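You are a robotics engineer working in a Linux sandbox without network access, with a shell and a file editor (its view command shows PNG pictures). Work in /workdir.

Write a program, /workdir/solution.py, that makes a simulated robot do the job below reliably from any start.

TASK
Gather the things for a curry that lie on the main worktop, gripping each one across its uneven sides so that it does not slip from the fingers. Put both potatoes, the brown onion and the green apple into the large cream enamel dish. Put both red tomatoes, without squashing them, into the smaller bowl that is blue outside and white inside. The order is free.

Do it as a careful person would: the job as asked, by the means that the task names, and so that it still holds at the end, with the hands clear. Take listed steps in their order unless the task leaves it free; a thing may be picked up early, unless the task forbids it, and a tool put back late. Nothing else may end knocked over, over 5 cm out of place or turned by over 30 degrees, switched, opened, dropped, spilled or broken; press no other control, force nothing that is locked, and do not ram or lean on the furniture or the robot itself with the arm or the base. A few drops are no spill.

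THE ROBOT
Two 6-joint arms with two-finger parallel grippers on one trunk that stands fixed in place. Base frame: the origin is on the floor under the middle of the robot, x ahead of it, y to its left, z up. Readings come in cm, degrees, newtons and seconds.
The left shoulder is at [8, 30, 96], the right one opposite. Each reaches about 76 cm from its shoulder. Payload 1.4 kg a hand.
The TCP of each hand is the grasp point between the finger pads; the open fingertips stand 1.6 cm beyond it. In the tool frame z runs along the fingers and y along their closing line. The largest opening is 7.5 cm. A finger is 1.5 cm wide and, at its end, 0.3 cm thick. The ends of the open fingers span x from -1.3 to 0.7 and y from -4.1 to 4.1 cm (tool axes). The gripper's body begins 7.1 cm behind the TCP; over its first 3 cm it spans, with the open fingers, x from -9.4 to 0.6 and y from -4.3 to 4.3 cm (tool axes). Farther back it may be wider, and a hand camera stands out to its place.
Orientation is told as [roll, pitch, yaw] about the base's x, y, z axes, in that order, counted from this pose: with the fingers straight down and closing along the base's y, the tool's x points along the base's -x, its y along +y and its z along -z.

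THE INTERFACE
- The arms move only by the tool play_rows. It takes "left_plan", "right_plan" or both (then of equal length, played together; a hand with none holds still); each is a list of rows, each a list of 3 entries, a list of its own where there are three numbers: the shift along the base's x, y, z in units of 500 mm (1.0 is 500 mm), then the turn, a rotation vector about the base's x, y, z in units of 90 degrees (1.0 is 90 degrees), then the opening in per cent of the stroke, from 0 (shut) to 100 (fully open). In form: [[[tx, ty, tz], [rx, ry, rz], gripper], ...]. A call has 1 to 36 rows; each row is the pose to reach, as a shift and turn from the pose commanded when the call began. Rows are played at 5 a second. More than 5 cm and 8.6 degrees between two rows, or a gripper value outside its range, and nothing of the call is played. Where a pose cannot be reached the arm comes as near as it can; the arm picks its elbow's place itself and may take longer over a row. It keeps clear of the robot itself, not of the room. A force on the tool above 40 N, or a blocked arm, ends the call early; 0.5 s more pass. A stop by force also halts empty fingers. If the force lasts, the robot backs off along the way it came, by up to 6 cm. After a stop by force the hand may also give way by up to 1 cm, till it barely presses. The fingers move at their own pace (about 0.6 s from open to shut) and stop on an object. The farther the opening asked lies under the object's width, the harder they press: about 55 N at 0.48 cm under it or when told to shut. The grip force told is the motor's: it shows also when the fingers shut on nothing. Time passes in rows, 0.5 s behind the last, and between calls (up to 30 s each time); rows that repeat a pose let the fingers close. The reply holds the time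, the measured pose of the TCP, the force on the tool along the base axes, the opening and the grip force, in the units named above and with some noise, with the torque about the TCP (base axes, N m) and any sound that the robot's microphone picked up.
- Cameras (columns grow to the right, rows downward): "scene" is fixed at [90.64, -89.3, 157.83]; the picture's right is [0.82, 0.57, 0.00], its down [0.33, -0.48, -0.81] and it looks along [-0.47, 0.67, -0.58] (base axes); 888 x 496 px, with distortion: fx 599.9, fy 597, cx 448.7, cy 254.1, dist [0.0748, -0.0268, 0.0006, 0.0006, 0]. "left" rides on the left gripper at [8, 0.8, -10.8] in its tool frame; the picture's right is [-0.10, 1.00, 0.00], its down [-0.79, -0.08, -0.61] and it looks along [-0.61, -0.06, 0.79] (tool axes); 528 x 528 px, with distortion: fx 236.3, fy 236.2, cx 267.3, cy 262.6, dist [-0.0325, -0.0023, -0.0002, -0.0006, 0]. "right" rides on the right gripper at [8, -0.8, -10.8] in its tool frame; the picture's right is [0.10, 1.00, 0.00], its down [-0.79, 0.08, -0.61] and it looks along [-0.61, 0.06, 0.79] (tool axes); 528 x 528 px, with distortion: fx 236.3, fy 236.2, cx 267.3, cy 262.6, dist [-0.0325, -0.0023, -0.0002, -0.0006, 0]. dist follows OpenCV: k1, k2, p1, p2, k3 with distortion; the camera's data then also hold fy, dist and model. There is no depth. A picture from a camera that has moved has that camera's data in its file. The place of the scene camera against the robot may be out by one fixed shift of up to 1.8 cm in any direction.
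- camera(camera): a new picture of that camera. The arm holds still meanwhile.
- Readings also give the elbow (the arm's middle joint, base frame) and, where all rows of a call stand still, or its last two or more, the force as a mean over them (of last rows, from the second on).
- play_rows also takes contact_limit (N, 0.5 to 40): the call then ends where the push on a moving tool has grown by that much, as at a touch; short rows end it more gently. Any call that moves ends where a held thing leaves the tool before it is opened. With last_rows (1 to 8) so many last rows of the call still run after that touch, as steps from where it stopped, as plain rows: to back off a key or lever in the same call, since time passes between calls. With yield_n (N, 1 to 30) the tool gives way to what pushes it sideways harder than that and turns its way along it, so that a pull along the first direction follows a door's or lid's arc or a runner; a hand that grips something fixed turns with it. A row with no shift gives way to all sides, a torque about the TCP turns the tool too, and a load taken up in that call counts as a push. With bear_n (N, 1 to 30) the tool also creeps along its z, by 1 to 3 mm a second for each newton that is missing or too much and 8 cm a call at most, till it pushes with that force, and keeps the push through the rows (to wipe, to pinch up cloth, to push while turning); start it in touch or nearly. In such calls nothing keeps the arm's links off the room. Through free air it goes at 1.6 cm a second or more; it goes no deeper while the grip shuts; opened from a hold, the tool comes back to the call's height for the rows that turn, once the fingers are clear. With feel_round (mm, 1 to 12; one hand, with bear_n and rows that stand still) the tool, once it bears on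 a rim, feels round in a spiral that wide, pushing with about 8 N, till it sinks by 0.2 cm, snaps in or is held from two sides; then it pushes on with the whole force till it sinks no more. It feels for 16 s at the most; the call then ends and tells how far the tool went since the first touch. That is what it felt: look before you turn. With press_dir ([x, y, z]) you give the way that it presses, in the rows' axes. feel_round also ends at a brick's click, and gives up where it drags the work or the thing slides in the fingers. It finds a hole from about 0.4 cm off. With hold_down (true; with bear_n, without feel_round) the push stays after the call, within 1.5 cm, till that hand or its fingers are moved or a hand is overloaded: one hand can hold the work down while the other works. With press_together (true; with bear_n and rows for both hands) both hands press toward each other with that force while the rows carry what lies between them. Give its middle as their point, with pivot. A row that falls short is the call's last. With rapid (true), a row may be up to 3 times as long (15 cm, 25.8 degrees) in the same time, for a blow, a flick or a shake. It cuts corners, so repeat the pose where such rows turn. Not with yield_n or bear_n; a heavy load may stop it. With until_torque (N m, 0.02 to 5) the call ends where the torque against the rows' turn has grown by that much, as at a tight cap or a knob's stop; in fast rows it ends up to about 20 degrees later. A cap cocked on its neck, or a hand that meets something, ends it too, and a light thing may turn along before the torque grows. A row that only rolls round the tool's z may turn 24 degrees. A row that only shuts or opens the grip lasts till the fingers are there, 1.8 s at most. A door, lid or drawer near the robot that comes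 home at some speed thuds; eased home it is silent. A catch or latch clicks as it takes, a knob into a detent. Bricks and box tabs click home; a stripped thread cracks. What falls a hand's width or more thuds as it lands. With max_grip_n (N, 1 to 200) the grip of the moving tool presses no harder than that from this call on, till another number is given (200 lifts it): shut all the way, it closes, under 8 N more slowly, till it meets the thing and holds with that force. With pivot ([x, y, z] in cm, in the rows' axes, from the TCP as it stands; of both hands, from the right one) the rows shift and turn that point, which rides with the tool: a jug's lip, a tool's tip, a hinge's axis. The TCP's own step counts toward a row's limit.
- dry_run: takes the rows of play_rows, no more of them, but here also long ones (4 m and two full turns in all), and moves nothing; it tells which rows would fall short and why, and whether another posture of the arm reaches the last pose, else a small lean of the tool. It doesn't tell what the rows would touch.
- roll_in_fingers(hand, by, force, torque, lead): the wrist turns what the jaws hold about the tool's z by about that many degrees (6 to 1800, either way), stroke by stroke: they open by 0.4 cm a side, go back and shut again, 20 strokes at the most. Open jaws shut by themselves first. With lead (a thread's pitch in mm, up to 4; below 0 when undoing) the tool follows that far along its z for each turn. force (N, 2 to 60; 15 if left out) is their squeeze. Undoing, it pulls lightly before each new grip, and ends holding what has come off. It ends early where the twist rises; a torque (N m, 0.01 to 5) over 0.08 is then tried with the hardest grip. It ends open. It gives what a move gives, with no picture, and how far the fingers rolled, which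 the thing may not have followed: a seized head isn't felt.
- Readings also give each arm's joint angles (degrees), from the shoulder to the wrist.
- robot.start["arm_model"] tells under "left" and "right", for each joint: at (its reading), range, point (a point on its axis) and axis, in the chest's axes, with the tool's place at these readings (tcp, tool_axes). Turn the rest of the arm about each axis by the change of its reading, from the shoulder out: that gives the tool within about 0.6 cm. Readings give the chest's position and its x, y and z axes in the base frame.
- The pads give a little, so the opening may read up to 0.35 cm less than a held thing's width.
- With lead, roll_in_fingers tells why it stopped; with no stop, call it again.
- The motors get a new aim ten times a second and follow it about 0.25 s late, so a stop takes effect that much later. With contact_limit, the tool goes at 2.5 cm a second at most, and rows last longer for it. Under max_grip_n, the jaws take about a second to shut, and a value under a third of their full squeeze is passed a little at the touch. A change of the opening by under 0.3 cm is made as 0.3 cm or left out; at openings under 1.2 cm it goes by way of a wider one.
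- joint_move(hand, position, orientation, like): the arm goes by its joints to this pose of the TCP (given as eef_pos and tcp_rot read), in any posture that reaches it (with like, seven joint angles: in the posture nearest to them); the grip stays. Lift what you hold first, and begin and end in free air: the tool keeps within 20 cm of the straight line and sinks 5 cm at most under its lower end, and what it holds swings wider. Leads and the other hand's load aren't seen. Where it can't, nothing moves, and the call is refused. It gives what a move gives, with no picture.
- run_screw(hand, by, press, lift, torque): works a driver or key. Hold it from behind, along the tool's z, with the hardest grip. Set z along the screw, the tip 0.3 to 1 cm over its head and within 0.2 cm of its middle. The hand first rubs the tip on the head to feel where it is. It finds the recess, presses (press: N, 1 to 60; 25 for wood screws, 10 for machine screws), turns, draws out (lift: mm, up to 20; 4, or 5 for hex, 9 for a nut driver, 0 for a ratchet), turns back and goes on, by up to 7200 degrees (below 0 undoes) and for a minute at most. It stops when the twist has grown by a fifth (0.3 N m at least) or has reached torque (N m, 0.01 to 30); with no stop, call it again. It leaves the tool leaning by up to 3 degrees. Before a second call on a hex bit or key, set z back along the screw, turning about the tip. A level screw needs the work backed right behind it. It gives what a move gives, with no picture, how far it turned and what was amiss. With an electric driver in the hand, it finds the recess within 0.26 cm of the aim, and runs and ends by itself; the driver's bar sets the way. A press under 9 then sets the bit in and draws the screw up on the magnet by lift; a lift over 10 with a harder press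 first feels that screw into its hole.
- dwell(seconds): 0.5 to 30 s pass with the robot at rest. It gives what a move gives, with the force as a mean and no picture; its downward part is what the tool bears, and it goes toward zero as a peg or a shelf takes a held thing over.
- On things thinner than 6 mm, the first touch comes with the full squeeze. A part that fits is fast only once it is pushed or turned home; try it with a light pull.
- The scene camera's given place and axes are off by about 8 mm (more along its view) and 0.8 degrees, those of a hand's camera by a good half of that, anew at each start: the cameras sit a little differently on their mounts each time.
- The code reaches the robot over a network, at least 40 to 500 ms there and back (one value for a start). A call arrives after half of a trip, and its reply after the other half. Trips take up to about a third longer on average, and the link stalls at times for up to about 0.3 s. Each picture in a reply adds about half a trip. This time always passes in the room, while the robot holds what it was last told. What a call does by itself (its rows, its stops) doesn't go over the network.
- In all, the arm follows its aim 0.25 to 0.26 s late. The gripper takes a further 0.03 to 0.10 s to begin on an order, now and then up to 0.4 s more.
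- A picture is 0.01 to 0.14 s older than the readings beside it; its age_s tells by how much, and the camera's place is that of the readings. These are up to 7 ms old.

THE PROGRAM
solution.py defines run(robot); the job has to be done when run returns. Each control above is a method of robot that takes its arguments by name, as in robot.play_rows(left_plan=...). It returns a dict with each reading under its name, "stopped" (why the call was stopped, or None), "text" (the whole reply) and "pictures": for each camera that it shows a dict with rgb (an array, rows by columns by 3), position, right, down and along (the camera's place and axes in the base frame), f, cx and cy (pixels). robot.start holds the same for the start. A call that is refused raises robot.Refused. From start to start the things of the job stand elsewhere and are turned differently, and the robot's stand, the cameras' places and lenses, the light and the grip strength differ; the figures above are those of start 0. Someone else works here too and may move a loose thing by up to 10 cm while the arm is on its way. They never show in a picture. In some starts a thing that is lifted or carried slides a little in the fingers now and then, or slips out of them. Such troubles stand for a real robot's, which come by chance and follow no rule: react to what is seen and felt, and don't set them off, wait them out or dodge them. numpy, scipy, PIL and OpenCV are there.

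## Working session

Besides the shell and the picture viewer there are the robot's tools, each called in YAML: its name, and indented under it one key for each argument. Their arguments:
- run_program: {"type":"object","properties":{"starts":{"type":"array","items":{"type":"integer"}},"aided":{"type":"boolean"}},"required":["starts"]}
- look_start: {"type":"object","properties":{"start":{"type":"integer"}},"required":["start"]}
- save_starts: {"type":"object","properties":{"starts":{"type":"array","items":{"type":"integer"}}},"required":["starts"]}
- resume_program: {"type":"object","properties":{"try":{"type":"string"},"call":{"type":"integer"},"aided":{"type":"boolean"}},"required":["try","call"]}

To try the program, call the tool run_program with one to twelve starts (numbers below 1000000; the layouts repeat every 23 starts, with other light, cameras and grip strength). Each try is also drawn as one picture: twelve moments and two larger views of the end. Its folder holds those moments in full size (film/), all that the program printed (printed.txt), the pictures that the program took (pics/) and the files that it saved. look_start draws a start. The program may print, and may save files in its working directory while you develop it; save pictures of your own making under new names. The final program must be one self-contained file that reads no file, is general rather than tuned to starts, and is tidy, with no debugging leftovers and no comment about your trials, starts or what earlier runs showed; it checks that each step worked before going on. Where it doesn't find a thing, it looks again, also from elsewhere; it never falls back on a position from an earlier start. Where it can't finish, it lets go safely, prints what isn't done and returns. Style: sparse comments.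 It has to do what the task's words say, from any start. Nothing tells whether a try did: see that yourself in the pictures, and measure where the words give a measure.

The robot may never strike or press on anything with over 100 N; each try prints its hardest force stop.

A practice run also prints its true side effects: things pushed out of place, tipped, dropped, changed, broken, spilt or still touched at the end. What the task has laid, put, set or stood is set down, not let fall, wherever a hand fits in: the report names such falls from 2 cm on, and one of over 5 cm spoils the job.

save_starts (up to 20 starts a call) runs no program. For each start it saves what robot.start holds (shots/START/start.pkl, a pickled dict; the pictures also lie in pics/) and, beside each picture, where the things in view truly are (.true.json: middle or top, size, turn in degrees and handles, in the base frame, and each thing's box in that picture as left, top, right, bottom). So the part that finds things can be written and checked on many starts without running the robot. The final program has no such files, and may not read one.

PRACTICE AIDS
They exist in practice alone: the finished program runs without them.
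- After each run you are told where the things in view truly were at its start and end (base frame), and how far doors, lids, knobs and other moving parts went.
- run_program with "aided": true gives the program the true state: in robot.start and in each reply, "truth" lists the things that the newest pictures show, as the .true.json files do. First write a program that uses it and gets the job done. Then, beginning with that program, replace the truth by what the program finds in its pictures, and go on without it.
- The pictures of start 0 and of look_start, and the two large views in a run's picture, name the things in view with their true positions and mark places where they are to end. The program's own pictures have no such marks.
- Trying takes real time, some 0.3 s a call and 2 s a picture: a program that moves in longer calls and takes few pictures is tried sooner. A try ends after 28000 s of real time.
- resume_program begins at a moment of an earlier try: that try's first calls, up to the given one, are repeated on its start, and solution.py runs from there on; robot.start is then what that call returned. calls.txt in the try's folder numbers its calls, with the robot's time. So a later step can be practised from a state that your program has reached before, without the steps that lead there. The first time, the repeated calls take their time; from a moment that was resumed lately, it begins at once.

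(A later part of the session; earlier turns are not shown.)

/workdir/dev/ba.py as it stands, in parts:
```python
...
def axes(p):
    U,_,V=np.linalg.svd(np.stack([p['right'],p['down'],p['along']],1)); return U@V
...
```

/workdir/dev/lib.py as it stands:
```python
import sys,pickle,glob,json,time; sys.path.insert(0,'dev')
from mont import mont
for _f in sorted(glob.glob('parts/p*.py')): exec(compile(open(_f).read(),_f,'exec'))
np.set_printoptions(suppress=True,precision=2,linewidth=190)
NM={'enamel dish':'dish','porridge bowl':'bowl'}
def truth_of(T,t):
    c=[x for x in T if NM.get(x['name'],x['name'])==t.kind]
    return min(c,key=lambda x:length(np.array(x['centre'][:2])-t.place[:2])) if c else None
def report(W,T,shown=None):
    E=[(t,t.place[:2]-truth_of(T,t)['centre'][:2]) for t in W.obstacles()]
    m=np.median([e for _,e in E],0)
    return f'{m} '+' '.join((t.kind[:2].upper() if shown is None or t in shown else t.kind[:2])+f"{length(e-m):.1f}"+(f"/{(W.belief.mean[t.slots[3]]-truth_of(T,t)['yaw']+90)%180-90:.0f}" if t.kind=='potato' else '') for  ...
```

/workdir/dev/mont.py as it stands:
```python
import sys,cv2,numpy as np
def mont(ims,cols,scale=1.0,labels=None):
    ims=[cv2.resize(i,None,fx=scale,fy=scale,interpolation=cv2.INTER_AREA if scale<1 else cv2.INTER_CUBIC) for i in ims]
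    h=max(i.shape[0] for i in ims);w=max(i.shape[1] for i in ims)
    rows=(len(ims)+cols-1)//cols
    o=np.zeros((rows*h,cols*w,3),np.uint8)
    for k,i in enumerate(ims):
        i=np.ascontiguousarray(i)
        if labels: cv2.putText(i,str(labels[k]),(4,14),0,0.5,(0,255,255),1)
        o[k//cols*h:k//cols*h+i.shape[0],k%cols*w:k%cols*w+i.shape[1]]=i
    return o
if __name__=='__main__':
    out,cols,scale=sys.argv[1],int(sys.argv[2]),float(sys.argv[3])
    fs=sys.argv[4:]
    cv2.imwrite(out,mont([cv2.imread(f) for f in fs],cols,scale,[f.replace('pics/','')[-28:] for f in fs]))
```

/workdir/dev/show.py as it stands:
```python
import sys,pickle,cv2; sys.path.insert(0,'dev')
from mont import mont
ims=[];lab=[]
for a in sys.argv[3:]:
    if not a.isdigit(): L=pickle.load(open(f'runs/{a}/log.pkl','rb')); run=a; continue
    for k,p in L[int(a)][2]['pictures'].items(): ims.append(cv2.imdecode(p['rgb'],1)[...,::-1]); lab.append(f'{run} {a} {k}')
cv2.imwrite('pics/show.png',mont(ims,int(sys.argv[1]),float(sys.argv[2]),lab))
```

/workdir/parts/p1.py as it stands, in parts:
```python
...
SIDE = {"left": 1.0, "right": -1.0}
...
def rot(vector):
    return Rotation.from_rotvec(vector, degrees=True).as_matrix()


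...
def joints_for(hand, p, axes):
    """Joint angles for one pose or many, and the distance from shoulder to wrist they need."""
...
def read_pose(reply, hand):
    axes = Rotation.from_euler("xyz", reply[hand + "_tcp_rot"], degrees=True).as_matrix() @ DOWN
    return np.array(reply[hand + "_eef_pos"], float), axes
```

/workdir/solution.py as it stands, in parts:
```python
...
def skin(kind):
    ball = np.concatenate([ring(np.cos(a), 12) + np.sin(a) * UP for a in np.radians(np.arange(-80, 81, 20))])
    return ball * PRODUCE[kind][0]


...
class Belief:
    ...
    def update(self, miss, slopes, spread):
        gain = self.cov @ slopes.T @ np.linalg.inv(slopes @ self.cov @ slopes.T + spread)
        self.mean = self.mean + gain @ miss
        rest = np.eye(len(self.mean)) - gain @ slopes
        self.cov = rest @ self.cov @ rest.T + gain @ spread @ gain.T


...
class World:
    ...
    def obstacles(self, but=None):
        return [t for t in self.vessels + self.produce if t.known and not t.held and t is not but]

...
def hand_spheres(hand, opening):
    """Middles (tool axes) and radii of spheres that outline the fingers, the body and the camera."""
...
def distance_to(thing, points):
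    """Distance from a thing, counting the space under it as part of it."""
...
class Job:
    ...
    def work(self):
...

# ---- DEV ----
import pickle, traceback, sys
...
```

```bash
cd /workdir && python3 dev/show.py 2 1.0 008_start19 117 118 128 127 && ls runs/008_start19/film; python3 - <<'E'
import pickle
L=pickle.load(open('runs/008_start19/log.pkl','rb'))
for i in (116,119,120,123):
    print(i,L[i][0],L[i][2]['text'][:1500]); print(L[i][1])
E
```

```text
00_0s.png
01_28s.png
02_43s.png
03_78s.png
04_95s.png
05_124s.png
06_149s.png
07_194s.png
08_219s.png
09_266s.png
10_299s.png
11_305s.png
116 play_rows time: 193.7
left_eef_pos: [36.13, 25.28, 112.11]
left_tcp_rot: [1.6, -26.0, -9.7]
left_contact_force: [1.5, -1.2, 1.0]
left_torque: [-0.01, -0.04, 0.02]
left_width: 7.5
left_grip_force: 0.0
left_joint angles: [9.8, 1.0, 0.0, 71.1, 81.9, 91.6, 0.1]
left_elbow: [8.42, 29.59, 122.41]
right_eef_pos: [65.65, -21.1, 100.38]
right_tcp_rot: [-39.8, -46.6, 64.6]
right_contact_force: [6.4, 1.6, 1.1]
right_torque: [-0.03, 0.08, -0.04]
right_width: 7.05
right_grip_force: 17.4
right_joint angles: [9.4, 33.4, 0.0, 74.4, 14.2, 84.7, -34.5]
right_elbow: [22.3, -27.29, 117.98]
right joints allow a turn about the tool's z of: [150.0, -80.0]
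chest position: [-0.01, 0.02, 96.01]
chest axes: [[1.0, 0.0, 0.0], [0.0, 1.0, 0.0], [0.0, 0.0, 1.0]]
{'right_plan': [[[0.0004535027431553829, -0.01243764061360702, -0.011485407494396043], [-0.011756570509353395, 0.008125415620868173, 0.006412494292118078], 0.0], [[0.017041702196409148, -0.03924385523184051, -0.011487549182699296], [-0.02524601028110651, -0.004979312523056094, 0.015990780423729447], 0.0], [[0.04033114375877304, -0.08015826301456691, -0.011365353281735224], [-0.046172009970664576, -0.02490152353576728, 0.029897332853761695], 0.0], [[0.06659094467374359, -0.13208927746224197, -0.010976482880916193], [-0.07342804732218194, -0.05002909780092924, 0.04642379017146206], 0.0], [[0.09244298505173604, -0.1915644222348605, -0.01018392107700464], [-0.10576987384885381, -0.07855162829152011, 0.06397650660912038], 0.0], [[0.11523568510928968, -0.2546265143161328, -0.008904940025198016], [-0.14158572872453196, -0.10844483086158928, 0.08117526353168815], 0.0], [[0.13329641965419298, -0.31687393888667925, -0.007163924315637473], [-0.17869557797509164, -0.13754040205850046, 0.0968981537991742], 0.0], [[0.14602976534079132, -0.3735772337983322, -0.005133059832238587], [-0.21421206552898117, -0.16363460481791064, 0.11026421007800478], 0.0], [[0.15383932907419975, -0.41990734953177006, -0.003137996747405509], [-0.2445769137665174, -0.1846266253349168, 0.12058240924117217], 0.0], [[0.15778771780719453, -0.45111855579485094, -0.001614715585335773], [-0.26577599403784463, -0.19858415679047528, 0.1272566988012888], 0.0], [[0.15896352058462454, -0.46249811092288573, -0.0010221654115426305], [-0.27366280831262546, -0.20363361815490216, 0.1296384248842187], 0.0], [[0.15896352058462454, -0.46249811092288573, -0.0010221654115426305], [-0.27366280831262546, -0.20363361815490216, 0.1296384248842187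], 0.0]]}
119 play_rows time: 198.4
left_eef_pos: [36.13, 25.28, 112.11]
left_tcp_rot: [1.6, -26.0, -9.7]
left_contact_force: [1.5, -1.3, 1.3]
left_torque: [-0.02, 0.0, 0.04]
left_width: 7.5
left_grip_force: 0.0
left_joint angles: [9.8, 1.0, 0.0, 71.1, 81.9, 91.6, 0.1]
left_elbow: [8.42, 29.59, 122.41]
right_eef_pos: [68.16, -22.79, 97.21]
right_tcp_rot: [-41.5, -46.5, 65.9]
right_contact_force: [-3.4, -1.1, 3.7]
right_torque: [0.09, 0.13, 0.02]
right_width: 7.05
right_grip_force: 17.8
right_joint angles: [7.2, 39.3, 0.0, 72.7, 9.2, 83.1, -36.3]
right_elbow: [24.6, -27.71, 116.39]
right joints allow a turn about the tool's z of: [150.0, -80.0]
chest position: [-0.01, 0.02, 96.01]
chest axes: [[1.0, 0.0, 0.0], [0.0, 1.0, 0.0], [0.0, 0.0, 1.0]]
{'right_plan': [[[-0.0033977688237521874, -0.00010427886506221284, -0.017988450875231477], [-0.002788096355093301, 0.006963282450790009, 0.0033202038758304536], 0.0], [[-0.0007285503571188201, 0.0006370558817348382, -0.056318894198255406], [-0.005927381465571442, 0.019574619365756527, 0.007560026028279431], 0.0], [[-0.0005172138125894321, 0.000687832799328234, -0.09297965672767361], [-0.0076537302957648025, 0.03892344706137149, 0.007073556534582328], 0.0], [[0.0018607227539712311, -0.004254229609844131, -0.11527374205456596], [-0.01025646519608683, 0.05363273290848207, 0.007614500507868864], 0.0], [[0.006507525156421252, -0.012621934964060557, -0.13878820810758158], [-0.011764780592432047, 0.06776231058865374, 0.007639771867448312], 0.0], [[0.01164122326060749, -0.020666318942861608, -0.15837484263279747], [-0.012858304771169062, 0.07899149250339048, 0.007663426964774911], 0.0], [[0.015254098550877018, -0.02636142460479796, -0.17224203651095904], [-0.013622541552383979, 0.08693292127973423, 0.007683336344904427], 0.0], [[0.016565669702719107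, -0.02853836205005919, -0.17752407496249475], [-0.013885323650855787, 0.08994520698792628, 0.00769151639518466], 0.0], [[0.016565669702719107, -0.02853836205005919, -0.17752407496249475], [-0.013885323650855787, 0.08994520698792628, 0.00769151639518466], 0.0]]}
120 play_rows time: 203.5
left_eef_pos: [36.13, 25.28, 112.11]
left_tcp_rot: [1.6, -26.0, -9.7]
left_contact_force: [1.9, -1.7, 2.7]
left_torque: [-0.02, -0.02, 0.01]
left_width: 7.5
left_grip_force: 0.1
left_joint angles: [9.8, 1.0, 0.0, 71.1, 81.9, 91.6, 0.1]
left_elbow: [8.42, 29.59, 122.41]
right_eef_pos: [68.51, -23.11, 97.22]
right_tcp_rot: [-42.0, -46.7, 66.0]
right_contact_force: [-6.8, -1.1, 0.7]
right_torque: [0.0, -0.02, -0.01]
right_width: 7.05
right_grip_force: 17.4
right_joint angles: [6.8, 39.9, 0.0, 71.9, 9.0, 83.0, -36.4]
right_elbow: [24.79, -27.8, 116.19]
right joints allow a turn about the tool's z of: [150.0, -80.0]
chest position: [-0.01, 0.02, 96.01]
chest axes: [[1.0, 0.0, 0.0], [0.0, 1.0, 0.0], [0.0, 0.0, 1.0]]
{'right_plan': [[[0.03227673757593294, -0.009080905629879794, 0.0583789657500003], [0.002606298949423124, -0.06137446987011208, -0.006750338560701404], 0.0], [[0.034123376697278614, -0.01240430695474366, 0.051492480137578414], [0.002235890899500426, -0.057413810849890626, -0.006745778555044619], 0.0], [[0.034123376697278614, -0.01240430695474366, 0.051492480137578414], [0.002235890899500426, -0.057413810849890626, -0.006745778555044619], 0.0]]}
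123 play_rows time: 207.6
left_eef_pos: [36.13, 25.28, 112.11]
left_tcp_rot: [1.6, -26.0, -9.7]
left_contact_force: [2.3, -1.9, 1.5]
left_torque: [0.0, -0.01, 0.02]
left_width: 7.5
left_grip_force: 0.1
left_joint angles: [9.8, 1.0, 0.0, 71.1, 81.9, 91.6, 0.1]
left_elbow: [8.42, 29.59, 122.41]
right_eef_pos: [69.28, -23.32, 95.75]
right_tcp_rot: [-40.5, -46.4, 66.0]
right_contact_force: [-7.5, 0.2, 0.7]
right_torque: [-0.01, 0.01, -0.07]
right_width: 7.05
right_grip_force: 17.2
right_joint angles: [6.2, 43.0, 0.0, 69.2, 9.8, 81.4, -37.1]
right_elbow: [25.91, -27.79, 115.3]
right joints allow a turn about the tool's z of: [160.0, -80.0]
chest position: [-0.01, 0.02, 96.01]
chest axes: [[1.0, 0.0, 0.0], [0.0, 1.0, 0.0], [0.0, 0.0, 1.0]]
{'right_plan': [[[0.008103750183446152, 0.0038735093749158976, 0.011408378356844651], [0.0030176557858717116, -0.013817850989996614, 0.002540520369420216], 0.0], [[0.005458455636265569, -0.002952724471519801, -0.004976398442787229], [0.0005488886988417533, 0.0002868225020061372, 0.000733170325703763], 0.0], [[0.003909320366143447, -0.006625640776196064, -0.013751052962412587], [-0.0007344738668766909, 0.007887593171934663, -0.0002304709805761502], 0.0], [[0.003909320366143447, -0.006625640776196064, -0.013751052962412587], [-0.0007344738668766909, 0.007887593171934663, -0.0002304709805761502], 0.0]]}
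```

View /workdir/pics/show.png

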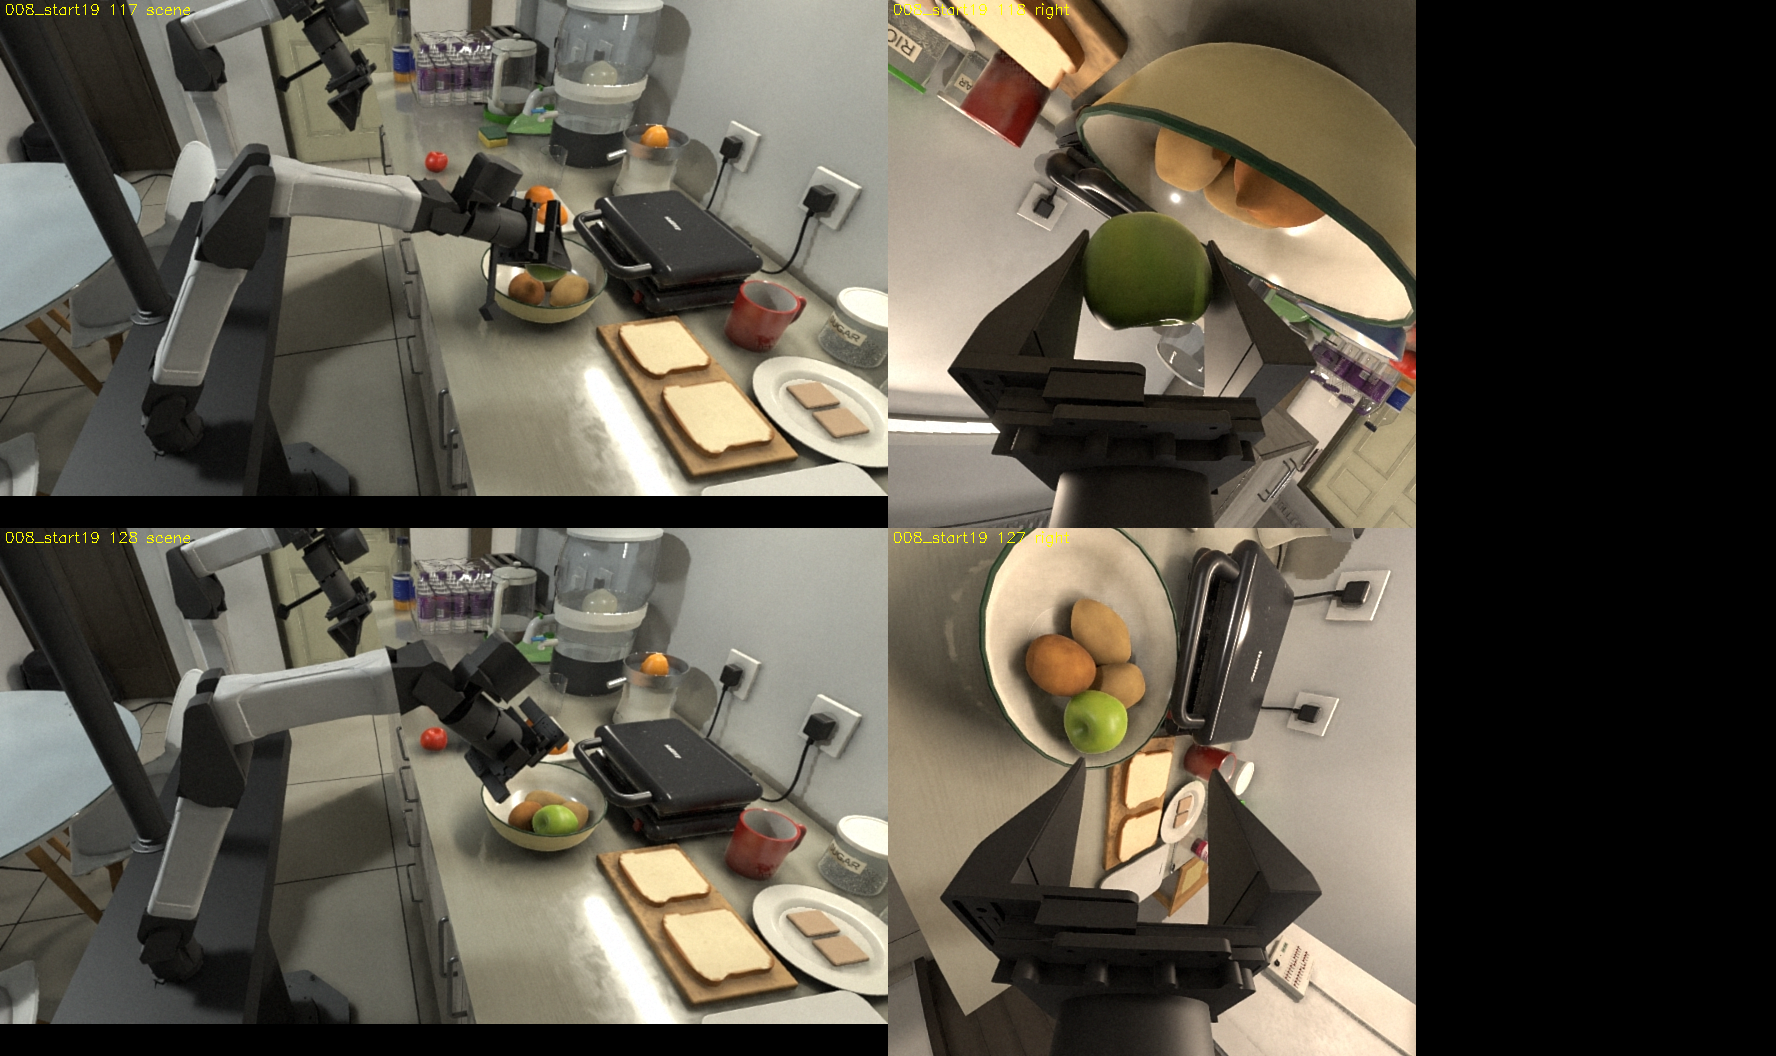

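```bash
cd /workdir && cat > dev/cmd.py <<'E'
# commanded vs measured joints for each play_rows call of a run
exec(open('dev/lib.py').read())
def calls(run):
    L=pickle.load(open(f'{run}/log.pkl','rb'))
    cmd={h:read_pose(L[0][2],h) for h in SIDE}
    for i,(m,k,o) in enumerate(L):
        if m!='play_rows': continue
        for h in SIDE:
            if h+'_plan' in k:
                r=k[h+'_plan'][-1]; p,a=cmd[h]
                cmd[h]=p+50*np.array(r[0]),rot(90*np.array(r[1]))@a
                yield i,h,cmd[h],read_pose(o,h),k,o
if __name__=='__main__':
    lo,hi=map(int,sys.argv[2:4])
    for i,h,c,m,k,o in calls(sys.argv[1]):
        if lo<=i<=hi:
            qc,s=joints_for(h,*c); qm,_=joints_for(h,*m)
            print(i,h[0],f"t{o['time']:.1f} n{len(k[h+'_plan'])}",'dq',qc-qm,'dp',c[0]-m[0],f'span{s:.1f}','F',o[h+'_contact_force'],'T',o[h+'_torque'],o['stopped'],[l for l in o['text'].split('\n') if ':' not in l[:25] and 'allow' not in l or 'reach' in l])
E
python3 dev/cmd.py runs/008_start19 100 126; python3 dev/cmd.py runs/008_start14 300 335
```

```text
100 r t172.3 n25 dq [ 0.16  0.66  0.44 -0.52 -0.17  0.2 ] dp [ 0.04  0.15 -0.85] span49.3 F [0.9, -1.1, 2.8] T [0.01, 0.11, 0.02] None []
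103 r t175.9 n7 dq [-0.07  0.8   0.36 -0.17  0.31 -0.19] dp [-0.04  0.01 -1.04] span48.9 F [-1.5, -0.4, 0.2] T [-0.02, -0.02, 0.04] None []
104 r t177.1 n3 dq [ 0.19  0.65 -0.02  0.12  0.09  0.06] dp [-0.15  0.17 -0.69] span48.9 F [2.4, 1.7, 1.5] T [0.01, 0.02, -0.06] None []
106 r t178.7 n4 dq [-0.03  0.59  0.21 -0.37 -0.08 -0.19] dp [ 0.05 -0.01 -0.66] span48.9 F [-5.2, -2.1, -0.6] T [-0.03, 0.01, -0.03] None []
108 r t180.5 n5 dq [-0.17  0.98 -0.61  0.26  0.18 -0.14] dp [ 0.1  -0.08 -0.68] span49.0 F [-4.9, -2.5, 0.0] T [-0.02, -0.02, -0.02] None []
109 r t181.6 n3 dq [-0.2   0.68 -0.24  0.13  0.17  0.08] dp [ 0.07 -0.16 -0.58] span49.0 F [-6.0, -3.5, -1.8] T [0.03, -0.02, -0.01] None []
112 r t184.4 n6 dq [-0.11  0.31  0.47 -0.28 -0.01  0.03] dp [-0.02 -0.16 -0.57] span49.0 F [-5.6, -3.5, 0.0] T [0.01, -0.02, -0.09] None []
113 r t187.0 n10 dq [ 0.12 -1.76 -0.13 -1.63 -0.48  0.13] dp [0.35 0.21 2.37] span49.5 F [-7.4, -4.1, -6.8] T [0.05, -0.08, -0.02] None []
115 r t190.7 n4 dq [-0.05 -1.35  0.12 -1.84 -0.14 -0.03] dp [0.41 0.16 1.82] span49.7 F [-9.1, -5.1, -5.8] T [0.04, -0.07, -0.05] None []
116 r t193.7 n12 dq [-0.04 -1.51 -0.08 -2.18 -0.07  0.36] dp [ 0.47 -0.01  2.35] span44.6 F [6.4, 1.6, 1.1] T [-0.03, 0.08, -0.04] None []
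119 r t198.4 n9 dq [0.22 1.58 1.2  2.54 0.56 0.01] dp [-1.21  0.25 -3.36] span44.7 F [-3.4, -1.1, 3.7] T [0.09, 0.13, 0.02] None []
120 r t203.5 n3 dq [-0.12  0.97 -0.24 -0.12  0.32  0.37] dp [ 0.15 -0.05 -0.8 ] span45.1 F [-6.8, -1.1, 0.7] T [0.0, -0.02, -0.01] None []
121 r t204.9 n4 dq [-0.22  0.97 -0.04  0.4   0.74  0.33] dp [-0.07 -0.06 -1.13] span45.3 F [-9.4, -1.9, 0.7] T [0.05, 0.14, 0.0] None []
122 r t206.2 n4 dq [-0.31  0.74  0.26  0.46 -0.13  0.35] dp [-0.17 -0.42 -1.12] span45.5 F [-3.3, 0.1, 0.6] T [0.0, -0.09, -0.05] None []
123 r t207.6 n4 dq [-0.64  1.24 -0.19  0.64 -0.34  0.27] dp [-0.04 -0.83 -1.39] span45.7 F [-7.5, 0.2, 0.7] T [-0.01, 0.01, -0.07] None []
124 r t209.0 n3 dq [-0.57  1.12 -0.07  0.56 -0.52  0.05] dp [-0.07 -0.8  -1.33] span45.7 F [-8.2, 0.7, 0.0] T [0.0, -0.1, -0.06] None []
125 r t211.0 n7 dq [ 0.07 -1.05 -0.26  0.   -0.45 -0.03] dp [-0.06 -0.07  1.33] span45.3 F [-2.9, -0.2, -3.3] T [0.05, -0.01, 0.02] None []
126 r t218.2 n33 dq [-0.22 -0.93 -0.29  0.25  0.19 -0.33] dp [-0.25 -0.15  1.01] span49.2 F [1.0, 0.0, -0.9] T [-0.03, -0.01, 0.07] None []
300 r t572.4 n4 dq [-0.2   0.69 -0.58  0.06 -0.02  0.14] dp [ 0.2  -0.19 -0.18] span39.8 F [-2.6, 1.6, -1.1] T [0.01, 0.04, 0.08] None []
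302 r t575.5 n6 dq [-0.17  0.68 -0.59  0.08 -0.03  0.11] dp [ 0.2  -0.17 -0.17] span39.8 F [-2.9, 1.4, 0.1] T [-0.01, 0.04, -0.01] None []
303 r t578.5 n11 dq [-0.02 -1.25 -0.62 -0.97  0.18  0.26] dp [ 0.36 -0.03  1.53] span40.4 F [1.0, -0.1, -4.2] T [-0.01, -0.03, -0.04] None []
305 r t582.6 n10 dq [ 0.33  0.32 -1.15 -0.38  0.17  0.03] dp [0.36 0.41 0.56] span49.3 F [-6.9, -1.5, -4.1] T [0.03, -0.08, -0.07] None []
308 r t587.3 n8 dq [-0.27 -0.04 -0.05 -2.12  0.56 -0.7 ] dp [ 0.61 -0.08  0.74] span48.9 F [3.8, 0.2, 1.5] T [0.0, 0.11, -0.01] None []
311 r t594.8 n22 dq [ 0.26 -1.62  0.05 -1.99  0.1   0.55] dp [0.15 0.34 2.42] span48.3 F [1.1, 0.6, -1.4] T [0.02, -0.01, -0.04] None []
314 r t601.1 n17 dq [-0.2  -1.36 -0.53 -0.59  0.09 -0.25] dp [ 0.1  -0.14  1.81] span49.1 F [3.3, 0.7, -0.9] T [0.03, -0.09, 0.03] None []
317 r t606.0 n6 dq [ 0.3   0.06 -0.31 -2.33 -0.33  0.26] dp [0.7  0.3  0.91] span49.7 F [-6.4, -0.6, -4.5] T [0.03, 0.06, 0.02] None []
320 r t611.5 n12 dq [-0.36  1.9   0.28  0.11 -0.45  0.24] dp [-0.02 -0.56 -2.26] span49.2 F [-7.0, -0.5, 2.1] T [0.05, 0.18, 0.01] None []
321 r t613.1 n4 dq [-0.45  2.08  0.55  2.61 -0.76  0.09] dp [-0.91 -0.82 -3.35] span49.1 F [4.4, 1.2, 6.3] T [0.01, 0.2, -0.02] None []
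323 r t615.1 n3 dq [-0.51  2.19  0.61  2.81 -0.95  0.19] dp [-0.97 -0.96 -3.57] span49.1 F [3.1, 0.4, 1.1] T [0.0, 0.03, 0.06] None ["right hand out of reach, approached as far as the arm can: row 1 (row 1: the arm can't take that pose from this posture; short by 0.0 cm and 5.0 degrees)"]
324 r t617.3 n7 dq [  0.48   4.69 -13.75  12.76  -1.51  -0.37] dp [0.1  0.13 1.38] span49.2 F [3.4, 0.4, -1.1] T [0.01, 0.03, -0.01] None []
325 r t620.3 n6 dq [  0.45   3.07 -10.63  11.38  -1.47  -0.4 ] dp [0.06 0.09 1.28] span46.9 F [3.1, -0.2, -1.3] T [-0.01, 0.04, 0.03] None []
326 r t622.3 n6 dq [ 0.48  2.19 -8.35 10.22 -1.45 -0.39] dp [-0.02  0.1   0.85] span44.6 F [4.0, 0.0, -0.5] T [-0.03, 0.02, -0.01] None []
327 r t625.1 n5 dq [ 0.45  1.43 -7.83 10.26 -1.49 -0.43] dp [0.01 0.06 1.18] span42.5 F [1.5, -0.6, -2.4] T [-0.01, -0.01, 0.02] None []
328 r t627.1 n6 dq [ 0.48  0.84 -7.07 10.05 -1.57 -0.4 ] dp [-0.01  0.05  1.18] span40.3 F [-0.1, 0.1, -1.9] T [-0.02, 0.01, -0.03] None []
329 r t630.3 n6 dq [ 0.52  0.54 -6.71 10.29 -1.55 -0.36] dp [0.02 0.08 1.03] span38.0 F [2.1, -0.3, -0.9] T [-0.02, 0.05, 0.0] None []
330 r t632.3 n6 dq [ 0.45 -0.04 -6.14 10.16 -1.55 -0.39] dp [ 0.02 -0.    1.07] span35.7 F [1.9, -0.2, -1.9] T [-0.02, 0.03, 0.0] None []
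331 r t635.6 n6 dq [ 0.5  -0.42 -5.52  9.76 -1.67 -0.31] dp [ 0.03 -0.01  0.98] span33.6 F [1.2, -0.6, -1.6] T [0.01, 0.06, 0.04] None []
332 r t637.6 n6 dq [ 0.52 -0.81 -5.32  9.95 -1.58 -0.16] dp [0.08 0.01 0.98] span31.4 F [-0.4, -0.5, -1.7] T [0.02, 0.01, 0.01] None []
333 r t639.6 n6 dq [ 0.8  -1.25 -5.09 10.04 -1.87 -0.15] dp [0.11 0.15 1.03] span29.2 F [-0.1, 0.7, -1.7] T [-0.03, 0.0, 0.02] None []
```

```bash
cd /workdir && sed -n '95,127p;372,412p' runs/008_start14/trace.txt | cut -c1-230
```

```text
85   t152 r n4 at [ 48.58 -10.41  94.78] w 7.49 0.1 F [-1.5, -0.4, 1.8] 
86 look right to[48.5  2.2 92.5] on[ 49.  -10.5  92.3] ap[58.3 -1.1 93.1] 
87   t155 r n5 at [ 48.68 -10.45  92.35] w 7.49 0.0 F [-4.1, -2.1, 0.2] 
88 look right on[ 49.  -10.5  92.3] to[48.4  2.1 92.5] 
89   t158 r n6 at [ 48.74 -10.47  92.4 ] w 6.64 18.0 F [-3.5, -1.6, 0.0] 
90   t161 r n11 at [ 48.47 -10.58 102.72] w 6.64 18.2 F [-0.8, -0.4, -4.0] 
91 look right to[48.4  2.1 92.5] ap[58.3 -1.2 93.1] di[ 65.3 -21.1  97.5] bo[62.2 13.1 95.5] LOAD True [-0.27  0.    0.16]
PLAN right dish c7.5 tilt39 slope15 q456 [47. 21.  3.] span48.5 h8.5 p[ 60.41 -19.92  94.57] load at [-4.56  1.25 94.6 ]
92   t164 r n9 at [ 60.8  -21.16 102.49] w 6.64 18.3 F [1.7, 0.7, 0.7] 
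93 look scene po[ 65.6 -17.4  92.7]170 po[ 66.3 -23.1  92.6]-159 to[48.3  2.1 92.5] to[55.3 38.9 92.4] di[ 65.3 -21.1  97.5] 
94 look right ap[58.3 -1.4 93.1] po[ 60.5 -22.5  96. ]106 di[ 65.2 -21.1  97.5] LOAD True [-0.26  0.    0.16]
PLAN right dish c11.5 tilt54 slope13 q456 [19. 21. -0.] span46.0 h9.0 p[ 65.78 -21.93  94.81] load at [ 0.83 -0.81 94.91]
95   t169 r n6 at [ 65.78 -22.8  102.86] w 6.64 18.5 F [10.6, -0.8, 1.8] 
96 look scene to[55.3 38.8 92.4] po[ 66.6 -22.9  93.5]112 di[ 65.2 -21.1  97.5] 
97 look right po[ 61.1 -22.8  95.6]105 di[ 65.2 -21.   97.5] LOAD True [-0.24  0.    0.18]
PLAN right dish c8.7 tilt48 slope24 q456 [ 44. -31. -66.] span50.0 h9.0 p[ 66.6  -16.08  94.37] load at [ 1.55  4.73 94.41]
98   t176 r n18 at [ 65.12 -16.93 102.44] w 6.64 18.8 F [-7.6, -2.8, -4.8] 
99 look scene to[48.4  2.2 92.5] po[ 66.3 -23.5  93.4]156 po[ 65.6 -18.   93.2]163 di[ 65.3 -21.1  97.5] bo[61.8 15.9 95.5] 
100 look right po[ 62.4 -16.8  95.7]80 di[ 65.3 -21.1  97.5] LOAD True [-0.24  0.    0.18]
PLAN right dish c10.2 tilt31 slope-9 q456 [54. -1. 16.] span49.3 h8.0 p[ 60.64 -24.84  95.01] load at [-4.37 -3.66 94.98]
101   t182 r n20 at [ 60.32 -24.08 103.52] w 6.64 17.9 F [3.5, -0.3, 0.8] 
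102 look scene po[ 66.3 -23.5  93.2]171 po[ 65.6 -18.   93.1]169 di[ 65.3 -21.1  97.5] bo[62.2 13.3 95.5] 
103 look right ap[58.2 -1.6 93.1] po[ 60.6 -22.7  96.6]104 di[ 65.3 -21.1  97.5] bo[62.2 13.3 95.5] LOAD True [-0.25  0.    0.17]
PLAN right dish c15.8 tilt50 slope-36 q456 [33.  9. 58.] span50.0 h8.5 p[ 70.12 -16.52  96.06] load at [ 4.96  4.8  96.07]
104   t188 r n14 at [ 67.66 -15.63 103.09] w 6.64 17.7 F [-3.7, -1.8, -1.4] 
105 look scene to[48.4  2.2 92.5] po[ 65.6 -17.9  93.1]166 po[ 66.3 -23.6  93.1]18 di[ 65.3 -21.1  97.5] 
106 look right po[ 65.6 -17.4  92.7]169 po[ 66.3 -23.6  93. ]20 ap[58.4 -1.4 93.1] to[48.4  2.2 92.5] di[ 65.3 -21.1  97.5] LOAD True [-0.25  0.    0.17]
PLAN right dish c5.8 tilt33 slope1 q456 [49. -2. -5.] span48.9 h8.5 p[ 60.93 -20.92  94.2 ] load at [-4.06  0.18 94.19]
107   t195 r n18 at [ 61.03 -20.97 102.91] w 6.64 18.2 F [-2.3, 0.2, -3.6] 
108 look scene po[ 65.6 -17.4  92.7]168 po[ 66.3 -23.5  93. ]19 to[48.5  2.2 92.5] di[ 65.3 -21.1  97.5] bo[62.1 13.2 95.5] 
109 look right ap[58.3 -1.5 93.1] po[ 60.3 -21.3  96.4]100 di[ 65.3 -21.1  97.5] LOAD True [-0.25  0.    0.17]
109 SETBACK the right hand did not settle above the dish
PLAN right dish c9.0 tilt48 slope34 q456 [ 35.  -9. -57.] span50.1 h9.0 p[ 71.13 -23.42  95.02] load at [ 6.04 -2.57 95.04]
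299 look right on[ 48.4 -35.5  92.2] 
300   t572 r n4 at [ 48.   -35.38  92.23] w 7.5 0.0 F [-2.6, 1.6, -1.1] 
301 look right on[ 48.3 -35.5  92.2] 
302   t576 r n6 at [ 48.05 -35.38  92.21] w 6.79 21.2 F [-2.9, 1.4, 0.1] 
303   t578 r n11 at [ 47.58 -35.43 102.53] w 6.79 21.4 F [1.0, -0.1, -4.2] 
304 look right di[ 65.4 -21.8  97.5] LOAD True [-0.29 -0.    0.12]
PLAN right dish c5.1 tilt33 slope6 q456 [50.  8.  2.] span48.9 h9.0 p[ 60.86 -21.39  93.91] load at [-4.26  0.42 93.97]
305   t583 r n10 at [ 60.81 -22.   102.31] w 6.79 20.9 F [-6.9, -1.5, -4.1] 
306 look scene ap[ 49.2 -12.4  93.1] po[ 65.8 -18.   92.7]166 po[ 66.4 -23.9  92.7]17 di[ 65.4 -21.7  97.5] 
307 look right po[ 60.5 -22.7  96.2]102 di[ 65.4 -21.7  97.5] bo[62.6 12.6 95.6] LOAD True [-0.29 -0.    0.12]
PLAN right dish c7.8 tilt45 slope19 q456 [ 35.  10. -17.] span48.9 h8.5 p[ 66.46 -22.97  94.38] load at [ 1.35 -1.29 94.48]
308   t587 r n8 at [ 65.95 -24.32 101.67] w 6.79 21.0 F [3.8, 0.2, 1.5] 
309 look scene ap[ 49.2 -12.4  93.1] po[ 66.4 -24.3  93. ]15 di[ 65.4 -21.7  97.5] 
310 look right po[ 61.  -22.7  96. ]103 di[ 65.4 -21.7  97.5] LOAD True [-0.19 -0.    0.19]
PLAN right dish c8.5 tilt48 slope-32 q456 [36. 18. 63.] span49.9 h9.5 p[ 69.29 -16.95  94.85] load at [ 3.99  5.02 94.82]
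311   t595 r n22 at [ 67.1  -16.18 102.91] w 6.79 21.0 F [1.1, 0.6, -1.4] 
312 look scene ap[ 49.1 -12.4  93.2] po[ 66.4 -24.2  93. ]16 po[ 65.7 -18.6  93.2]164 di[ 65.4 -21.7  97.5] 
313 look right po[ 65.7 -18.1  92.8]167 di[ 65.4 -21.7  97.5] LOAD True [-0.19  0.    0.19]
PLAN right dish c6.7 tilt34 slope6 q456 [49. 10.  4.] span48.7 h8.0 p[ 60.82 -22.11  94.57] load at [-4.34 -0.31 94.52]
314   t601 r n17 at [ 61.04 -22.53 102.84] w 6.79 21.2 F [3.3, 0.7, -0.9] 
315 look scene po[ 65.8 -18.1  92.8]169 po[ 66.4 -24.1  92.9]16 ap[ 49.3 -12.6  93.2] di[ 65.4 -21.7  97.5] 
316 look right po[ 60.6 -23.   96.2]103 di[ 65.4 -21.7  97.5] bo[62.6 12.6 95.6] LOAD True [-0.19  0.    0.19]
PLAN right dish c6.3 tilt44 slope-6 q456 [36. -3.  6.] span49.4 h9.0 p[ 67.3  -25.1   93.91] load at [ 2.15 -3.35 93.91]
317   t606 r n6 at [ 67.06 -24.64 102.88] w 6.79 21.3 F [-6.4, -0.6, -4.5] 
318 look scene ap[ 49.2 -12.5  93.2] di[ 65.4 -21.7  97.5] 
319 look right po[ 61.2 -23.1  96.2]101 di[ 65.4 -21.7  97.5] LOAD True [-0.19  0.    0.19]
PLAN right dish c16.9 tilt44 slope-6 q456 [36. -3.  6.] span49.4 h9.0 p[ 67.3  -25.11  93.91] load at [ 2.15 -3.35 93.91]
320   t612 r n12 at [ 68.19 -24.7   96.79] w 6.78 21.2 F [-7.0, -0.5, 2.1] 
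321   t613 r n4 at [ 68.54 -24.68  96.49] w 6.79 21.6 F [4.4, 1.2, 6.3] 
322 look right po[ 65.8 -17.8  92.5]167 po[ 67.2 -24.3  91.8]169 LOAD True [-0.63  0.   -0.12]
323   t615 r n3 at [ 68.61 -24.58  96.73] w 7.5 0.1 F [3.1, 0.4, 1.1] out of reach
324   t617 r n7 at [ 67.23 -24.67  98.46] w 7.5 0.0 F [3.4, 0.4, -1.1] 
324 SETBACK the right arm stopped short (held back)
PLAN right apple c0.2 tilt32 slope-0 q456 [32. -1. -1.] span40.1 h9.0 p[ 48.96 -12.54  92.44] c[-0.57 -0.   -0.49]
PLAN right apple c0.2 tilt32 slope-0 q456 [32. -1. -1.] span40.1 h9.0 p[ 48.96 -12.54  92.44] c[-0.57 -0.   -0.49]
325   t620 r n6 at [ 65.86 -24.76  99.24] w 7.5 0.0 F [3.1, -0.2, -1.3] 
325 SETBACK the right arm stopped short (held back)
326   t622 r n6 at [ 64.55 -24.89 100.43] w 7.5 0.0 F [4.0, 0.0, -0.5] 
326 SETBACK the right arm stopped short (held back)
PLAN right apple c0.2 tilt30 slope0 q456 [35. -0. -1.] span40.8 h9.0 p[ 48.94 -12.54  92.36] c[-0.61 -0.   -0.56]
PLAN right apple c0.2 tilt30 slope0 q456 [35. -0. -1.] span40.8 h9.0 p[ 48.94 -12.54  92.36] c[-0.61 -0.   -0.56]
```

```bash
cd /workdir && cat > dev/replay.py <<'E'
# exact replay of a run with its own solution.py up to call N
import pickle,cv2,sys,numpy as np
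class Stop(BaseException): pass
class Fake:
    class Refused(Exception): pass
    def __init__(s,run,n):
        s.L=pickle.load(open(f'{run}/log.pkl','rb')); s.i=0; s.n=n; s.start=s.fat(s.L[0][2])
    def fat(s,o):
        o=dict(o); o['pictures']={k:dict(p,rgb=cv2.imdecode(p['rgb'],1)) for k,p in o['pictures'].items()}; return o
    def __getattr__(s,name):
        def g(**k):
            if s.i>=s.n or s.i+1>=len(s.L): raise Stop
            s.i+=1; assert s.L[s.i][0]==name,(s.i,name); return s.fat(s.L[s.i][2])
        return g
def replay(run,n,src=None):
    G={}; exec(open(src or f'{run}/solution.py').read().split('# ---- DEV')[0],G)
    job=G['Job'](Fake(run,n))
    try: job.work()
    except Stop: pass
    return job,G
E
python3 - <<'E'
import sys; sys.path.insert(0,'dev')
from replay import *
np.set_printoptions(suppress=True,precision=2,linewidth=190)
job,G=replay('runs/008_start19',119); globals().update(G)
arm=job.arms[1]; p,axes=arm.pose; print(p,axes)
m,r=hand_spheres('right',7.0); pts=p+m@axes.T
for t in job.world.obstacles():
    d=distance_to(t,pts)-r; i=d.argmin(); print(t.kind,t.place,d[i].round(2),m[i],pts[i], 'load',(distance_to(t,p+(arm.load_place+skin('apple')@arm.load_attitude.T)@axes.T)).min().round(2))
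z=pts[:,2]-r; print('table',z.min(),m[z.argmin()],pts[z.argmin()])
print(arm.sag,arm.lag,arm.mount[0])
E
for s in 12 13 15 16 17 18; do n=$(grep -n "LOAD" runs/008_start$s/trace.txt | grep "look right" | tail -1 | cut -d: -f2 | cut -d' ' -f1); python3 dev/cmd.py runs/008_start$s $((n-6)) $n | cut -c1-150; echo; done
```

```text
[ 69.3  -22.04  98.54] [[-0.24 -0.46  0.86]
 [-0.63  0.74  0.22]
 [-0.74 -0.49 -0.47]]
dish [ 67.72 -15.51  97.51] 1.52 [ 0.65 -3.75  1.6 ] [ 72.24 -24.87  99.15] load 1.17
bowl [65.29 17.3  95.48] 26.0 [-9.   4.8 -5.8] [ 64.27 -14.07 105.53] load 28.8
potato [ 72.09 -17.99  93.65] 0.65 [0.65 3.75 1.6 ] [ 68.78 -19.32  95.48] load 1.31
potato [ 70.01 -12.31  92.89] 4.38 [-0.5   3.75  1.5 ] [ 68.97 -18.61  96.37] load 5.17
onion [ 65.11 -15.86  93.47] 1.85 [ 0.65  4.08 -0.2 ] [ 67.09 -19.47  96.16] load 2.69
tomato [53.14 15.65 92.42] 31.03 [-9.   4.8 -5.8] [ 64.27 -14.07 105.53] load 34.72
tomato [57.84 41.73 92.42] 54.4 [-9.   4.8 -5.8] [ 64.27 -14.07 105.53] load 58.38
table 95.48029522613652 [0.65 3.75 1.6 ] [ 68.78 -19.32  95.48]
[ 0.08 -0.44 -0.01 -1.14 -0.12  0.02] [0.14 0.93 0.17 0.31 0.15 0.21] [  7.88  -0.47 -10.3 ]
112 r t184.8 n10 dq [ 0.13 -1.43 -0.77 -1.16 -0.14  0.15] dp [0.26 0.2  2.44] span49.1 F [-2.6, -0.4, -4.8] T [0.02, -0.09, 0.01] None []
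114 r t189.5 n12 dq [-0.28 -0.04 -0.61 -1.87  0.36  0.18] dp [ 0.53 -0.26  1.19] span49.1 F [-6.9, 1.2, -3.2] T [0.0, -0.03, 0.0] None []
117 r t194.3 n9 dq [-0.22  0.48 -0.33 -0.84  0.35  0.36] dp [ 0.31 -0.2   0.  ] span49.0 F [-3.0, 1.2, -1.2] T [0.0, 0.07, 0.0] None []

110 r t180.8 n11 dq [-0.16 -1.42 -0.12 -1.69 -0.43  0.56] dp [ 0.37 -0.28  1.91] span47.1 F [7.9, 1.4, 1.2] T [0.04, 0.05, -0.01] None []
113 r t185.4 n11 dq [-0.2   0.96 -0.59 -0.48  0.43  0.24] dp [ 0.38 -0.06 -0.49] span48.3 F [-3.8, -0.4, -0.4] T [0.03, -0.01, -0.07] None []
114 r t186.6 n3 dq [-0.15  0.97 -0.35 -0.22  0.62 -0.19] dp [ 0.2   0.05 -0.72] span48.2 F [-0.1, -0.2, 2.1] T [0.0, -0.01, 0.03] None []

134 r t222.6 n11 dq [-0.24 -0.13 -0.06 -1.99  0.84  0.14] dp [ 0.49 -0.03  0.83] span49.1 F [-5.7, 0.5, -3.1] T [-0.04, 0.08, -0.06] None []
137 r t226.7 n9 dq [-0.13  0.57  0.07 -1.04  0.31  0.22] dp [ 0.31 -0.06 -0.34] span48.5 F [-5.7, -0.3, -0.8] T [0.07, -0.04, 0.03] None []
138 r t227.9 n3 dq [-0.47  0.67 -0.3  -0.47  0.41  0.27] dp [ 0.28 -0.41 -0.35] span48.6 F [-10.2, 0.6, -2.3] T [-0.01, -0.06, 0.0] None []

114 r t210.4 n10 dq [ 0.01 -2.03 -0.03 -1.68 -0.25  0.  ] dp [0.25 0.07 2.72] span49.3 F [-0.1, 0.5, -3.9] T [0.01, -0.02, -0.01] None []
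116 r t214.9 n12 dq [-0.03 -1.74  0.11 -2.34 -0.8   0.38] dp [ 0.16 -0.25  2.64] span46.5 F [6.4, 1.6, 0.6] T [0.0, 0.08, -0.01] None []
119 r t220.2 n11 dq [-0.25  0.64  0.05 -1.49  0.14  0.41] dp [ 0.4  -0.18 -0.24] span45.6 F [-0.5, 0.1, 1.6] T [0.06, 0.11, 0.03] None []

121 r t238.1 n17 dq [-0.16 -1.27 -0.51 -1.5  -0.28 -0.63] dp [ 0.44 -0.22  2.1 ] span49.1 F [5.1, 0.3, -0.8] T [-0.03, 0.03, 0.02] None []
124 r t243.6 n11 dq [ 0.3   1.14 -1.46 -0.71 -0.36 -0.33] dp [ 0.69  0.24 -0.02] span49.8 F [-10.0, -0.3, -1.6] T [-0.03, 0.12, 0.07] None []
125 r t245.1 n3 dq [ 0.25  0.8  -0.3  -2.16 -0.2   0.16] dp [ 0.84  0.22 -0.14] span49.9 F [-10.4, -0.8, -1.8] T [-0.03, 0.15, 0.01] None []

141 r t258.3 n26 dq [-0.06 -0.58  0.13 -1.88  0.46 -0.08] dp [0.5  0.13 0.96] span47.8 F [2.5, 0.0, -0.8] T [-0.01, 0.08, 0.04] None []
144 r t262.6 n9 dq [ 0.18  1.26 -0.88 -0.69  0.01 -0.37] dp [ 0.53  0.27 -0.47] span47.4 F [0.5, -1.1, 2.2] T [-0.04, 0.09, 0.06] None []
145 r t263.9 n3 dq [ 0.17  0.98  0.3  -1.28  0.01 -0.38] dp [ 0.35  0.24 -0.84] span47.5 F [2.9, -0.6, 2.1] T [-0.12, 0.01, 0.0] None []
```

```bash
cd /workdir && cat > dev/ends.py <<'E'
# picture of the follow-up look after the n-th release in each run
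import sys,re,subprocess
nth=int(sys.argv[1]); args=[]
for run in sys.argv[2:]:
    n=0;held=False
    for l in open(f'{run}/trace.txt'):
        if ' look ' in l and 'scene' not in l:
            if 'LOAD' in l: held=True
            elif held:
                held=False;n+=1
                if n==nth: args+=[run.split('/')[-1],l.split()[0]]
subprocess.run(['python3','dev/show.py','6','0.55']+args)
E
python3 dev/ends.py 4 runs/006* runs/007* runs/008_start1[235678]; for r in runs/006* runs/007* runs/008*; do echo $r $(grep -B1 -A0 "^[0-9]* *t.* r n.*" $r/trace.txt | grep "PLAN right dish" | awk '{print $4}' | tr '\n' ' ' | cut -c1-120); done
```

```text
runs/006_start1 c3.9 c2.9 c2.9 c3.9 c4.2 c2.8 c4.4 c3.1 c7.7 c6.7 c5.8 c5.9 c8.6 c8.9
runs/006_start2 c4.2 c3.5 c3.6 c3.5 c3.6 c3.2 c11.9 c10.2 c14.6 c11.0 c9.4 c14.5 c14.0 c13.7
runs/006_start3 c3.6 c3.9 c3.7 c4.7 c4.0 c6.7 c3.9 c8.5 c6.9 c8.8 c7.8 c6.9 c8.6 c6.8 c16.0 c17.6 c19.5 c17.3 c19.2
runs/006_start4 c4.3 c3.9 c4.0 c5.2 c5.7 c6.0 c7.4 c4.4 c10.3 c9.2 c12.7 c14.9 c12.4 c15.1 c14.7 c15.2
runs/006_start5 c4.1 c4.3 c4.4 c3.8 c3.4 c9.3 c8.1 c8.0 c8.2 c7.8 c19.5 c20.8 c19.5 c18.8
runs/006_start6 c3.5 c3.5 c3.1 c3.4 c3.8 c10.9 c10.5 c6.7 c8.2 c11.5 c8.3 c8.2 c14.1 c13.6
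runs/006_start7 c3.8 c3.8 c3.9 c4.7 c5.8 c5.3 c8.7 c6.0 c11.8 c7.4 c7.5 c12.4 c15.1
runs/006_start9 c4.7 c5.4 c8.6 c8.8 c8.3 c8.5 c7.7 c9.7 c9.6 c16.5 c16.9 c17.9 c16.9 c19.6
runs/007_start11 c2.4 c2.3 c3.5 c3.4 c4.6 c4.4 c9.0 c9.2
runs/007_start4 c4.6 c4.4 c3.8 c3.9 c11.4 c10.6 c13.1 c14.0 c13.0 c12.4
runs/007_start5 c3.0 c3.5 c3.8 c3.6 c4.4 c3.6 c16.6 c9.6 c9.9
runs/007_start8 c2.8 c3.0 c5.1 c5.3 c5.5 c3.6 c18.5 c18.8
runs/008_start12 c5.2 c5.5 c10.3 c9.9 c11.6 c11.5 c15.1 c15.0
runs/008_start13 c2.9 c2.9 c9.3 c9.0 c4.9 c4.8 c4.6 c4.2
runs/008_start14 c3.4 c4.7 c4.7 c5.1 c4.8 c7.5 c11.5 c8.7 c10.2 c15.8 c5.8 c9.0 c10.1 c7.9 c9.0 c10.3 c13.2 c5.5 c6.3 c14.6 c6.3 c5.8 c13
runs/008_start15 c4.3 c5.2 c5.3 c6.9 c6.4 c7.4 c12.7 c7.9 c13.4 c7.4 c7.4 c11.5 c11.6
runs/008_start16 c6.6 c8.3 c6.1 c7.0 c14.9 c11.5 c11.4 c15.3 c15.4
runs/008_start17 c3.2 c3.1 c6.1 c5.9 c8.0 c6.2 c6.3 c4.0 c3.7
runs/008_start18 c4.6 c4.3 c4.2 c4.1 c4.5 c4.9 c9.6 c9.2
runs/008_start19 c5.2 c4.3 c6.2 c5.9 c5.6 c6.6 c11.7 c12.3 c11.4 c11.4
```

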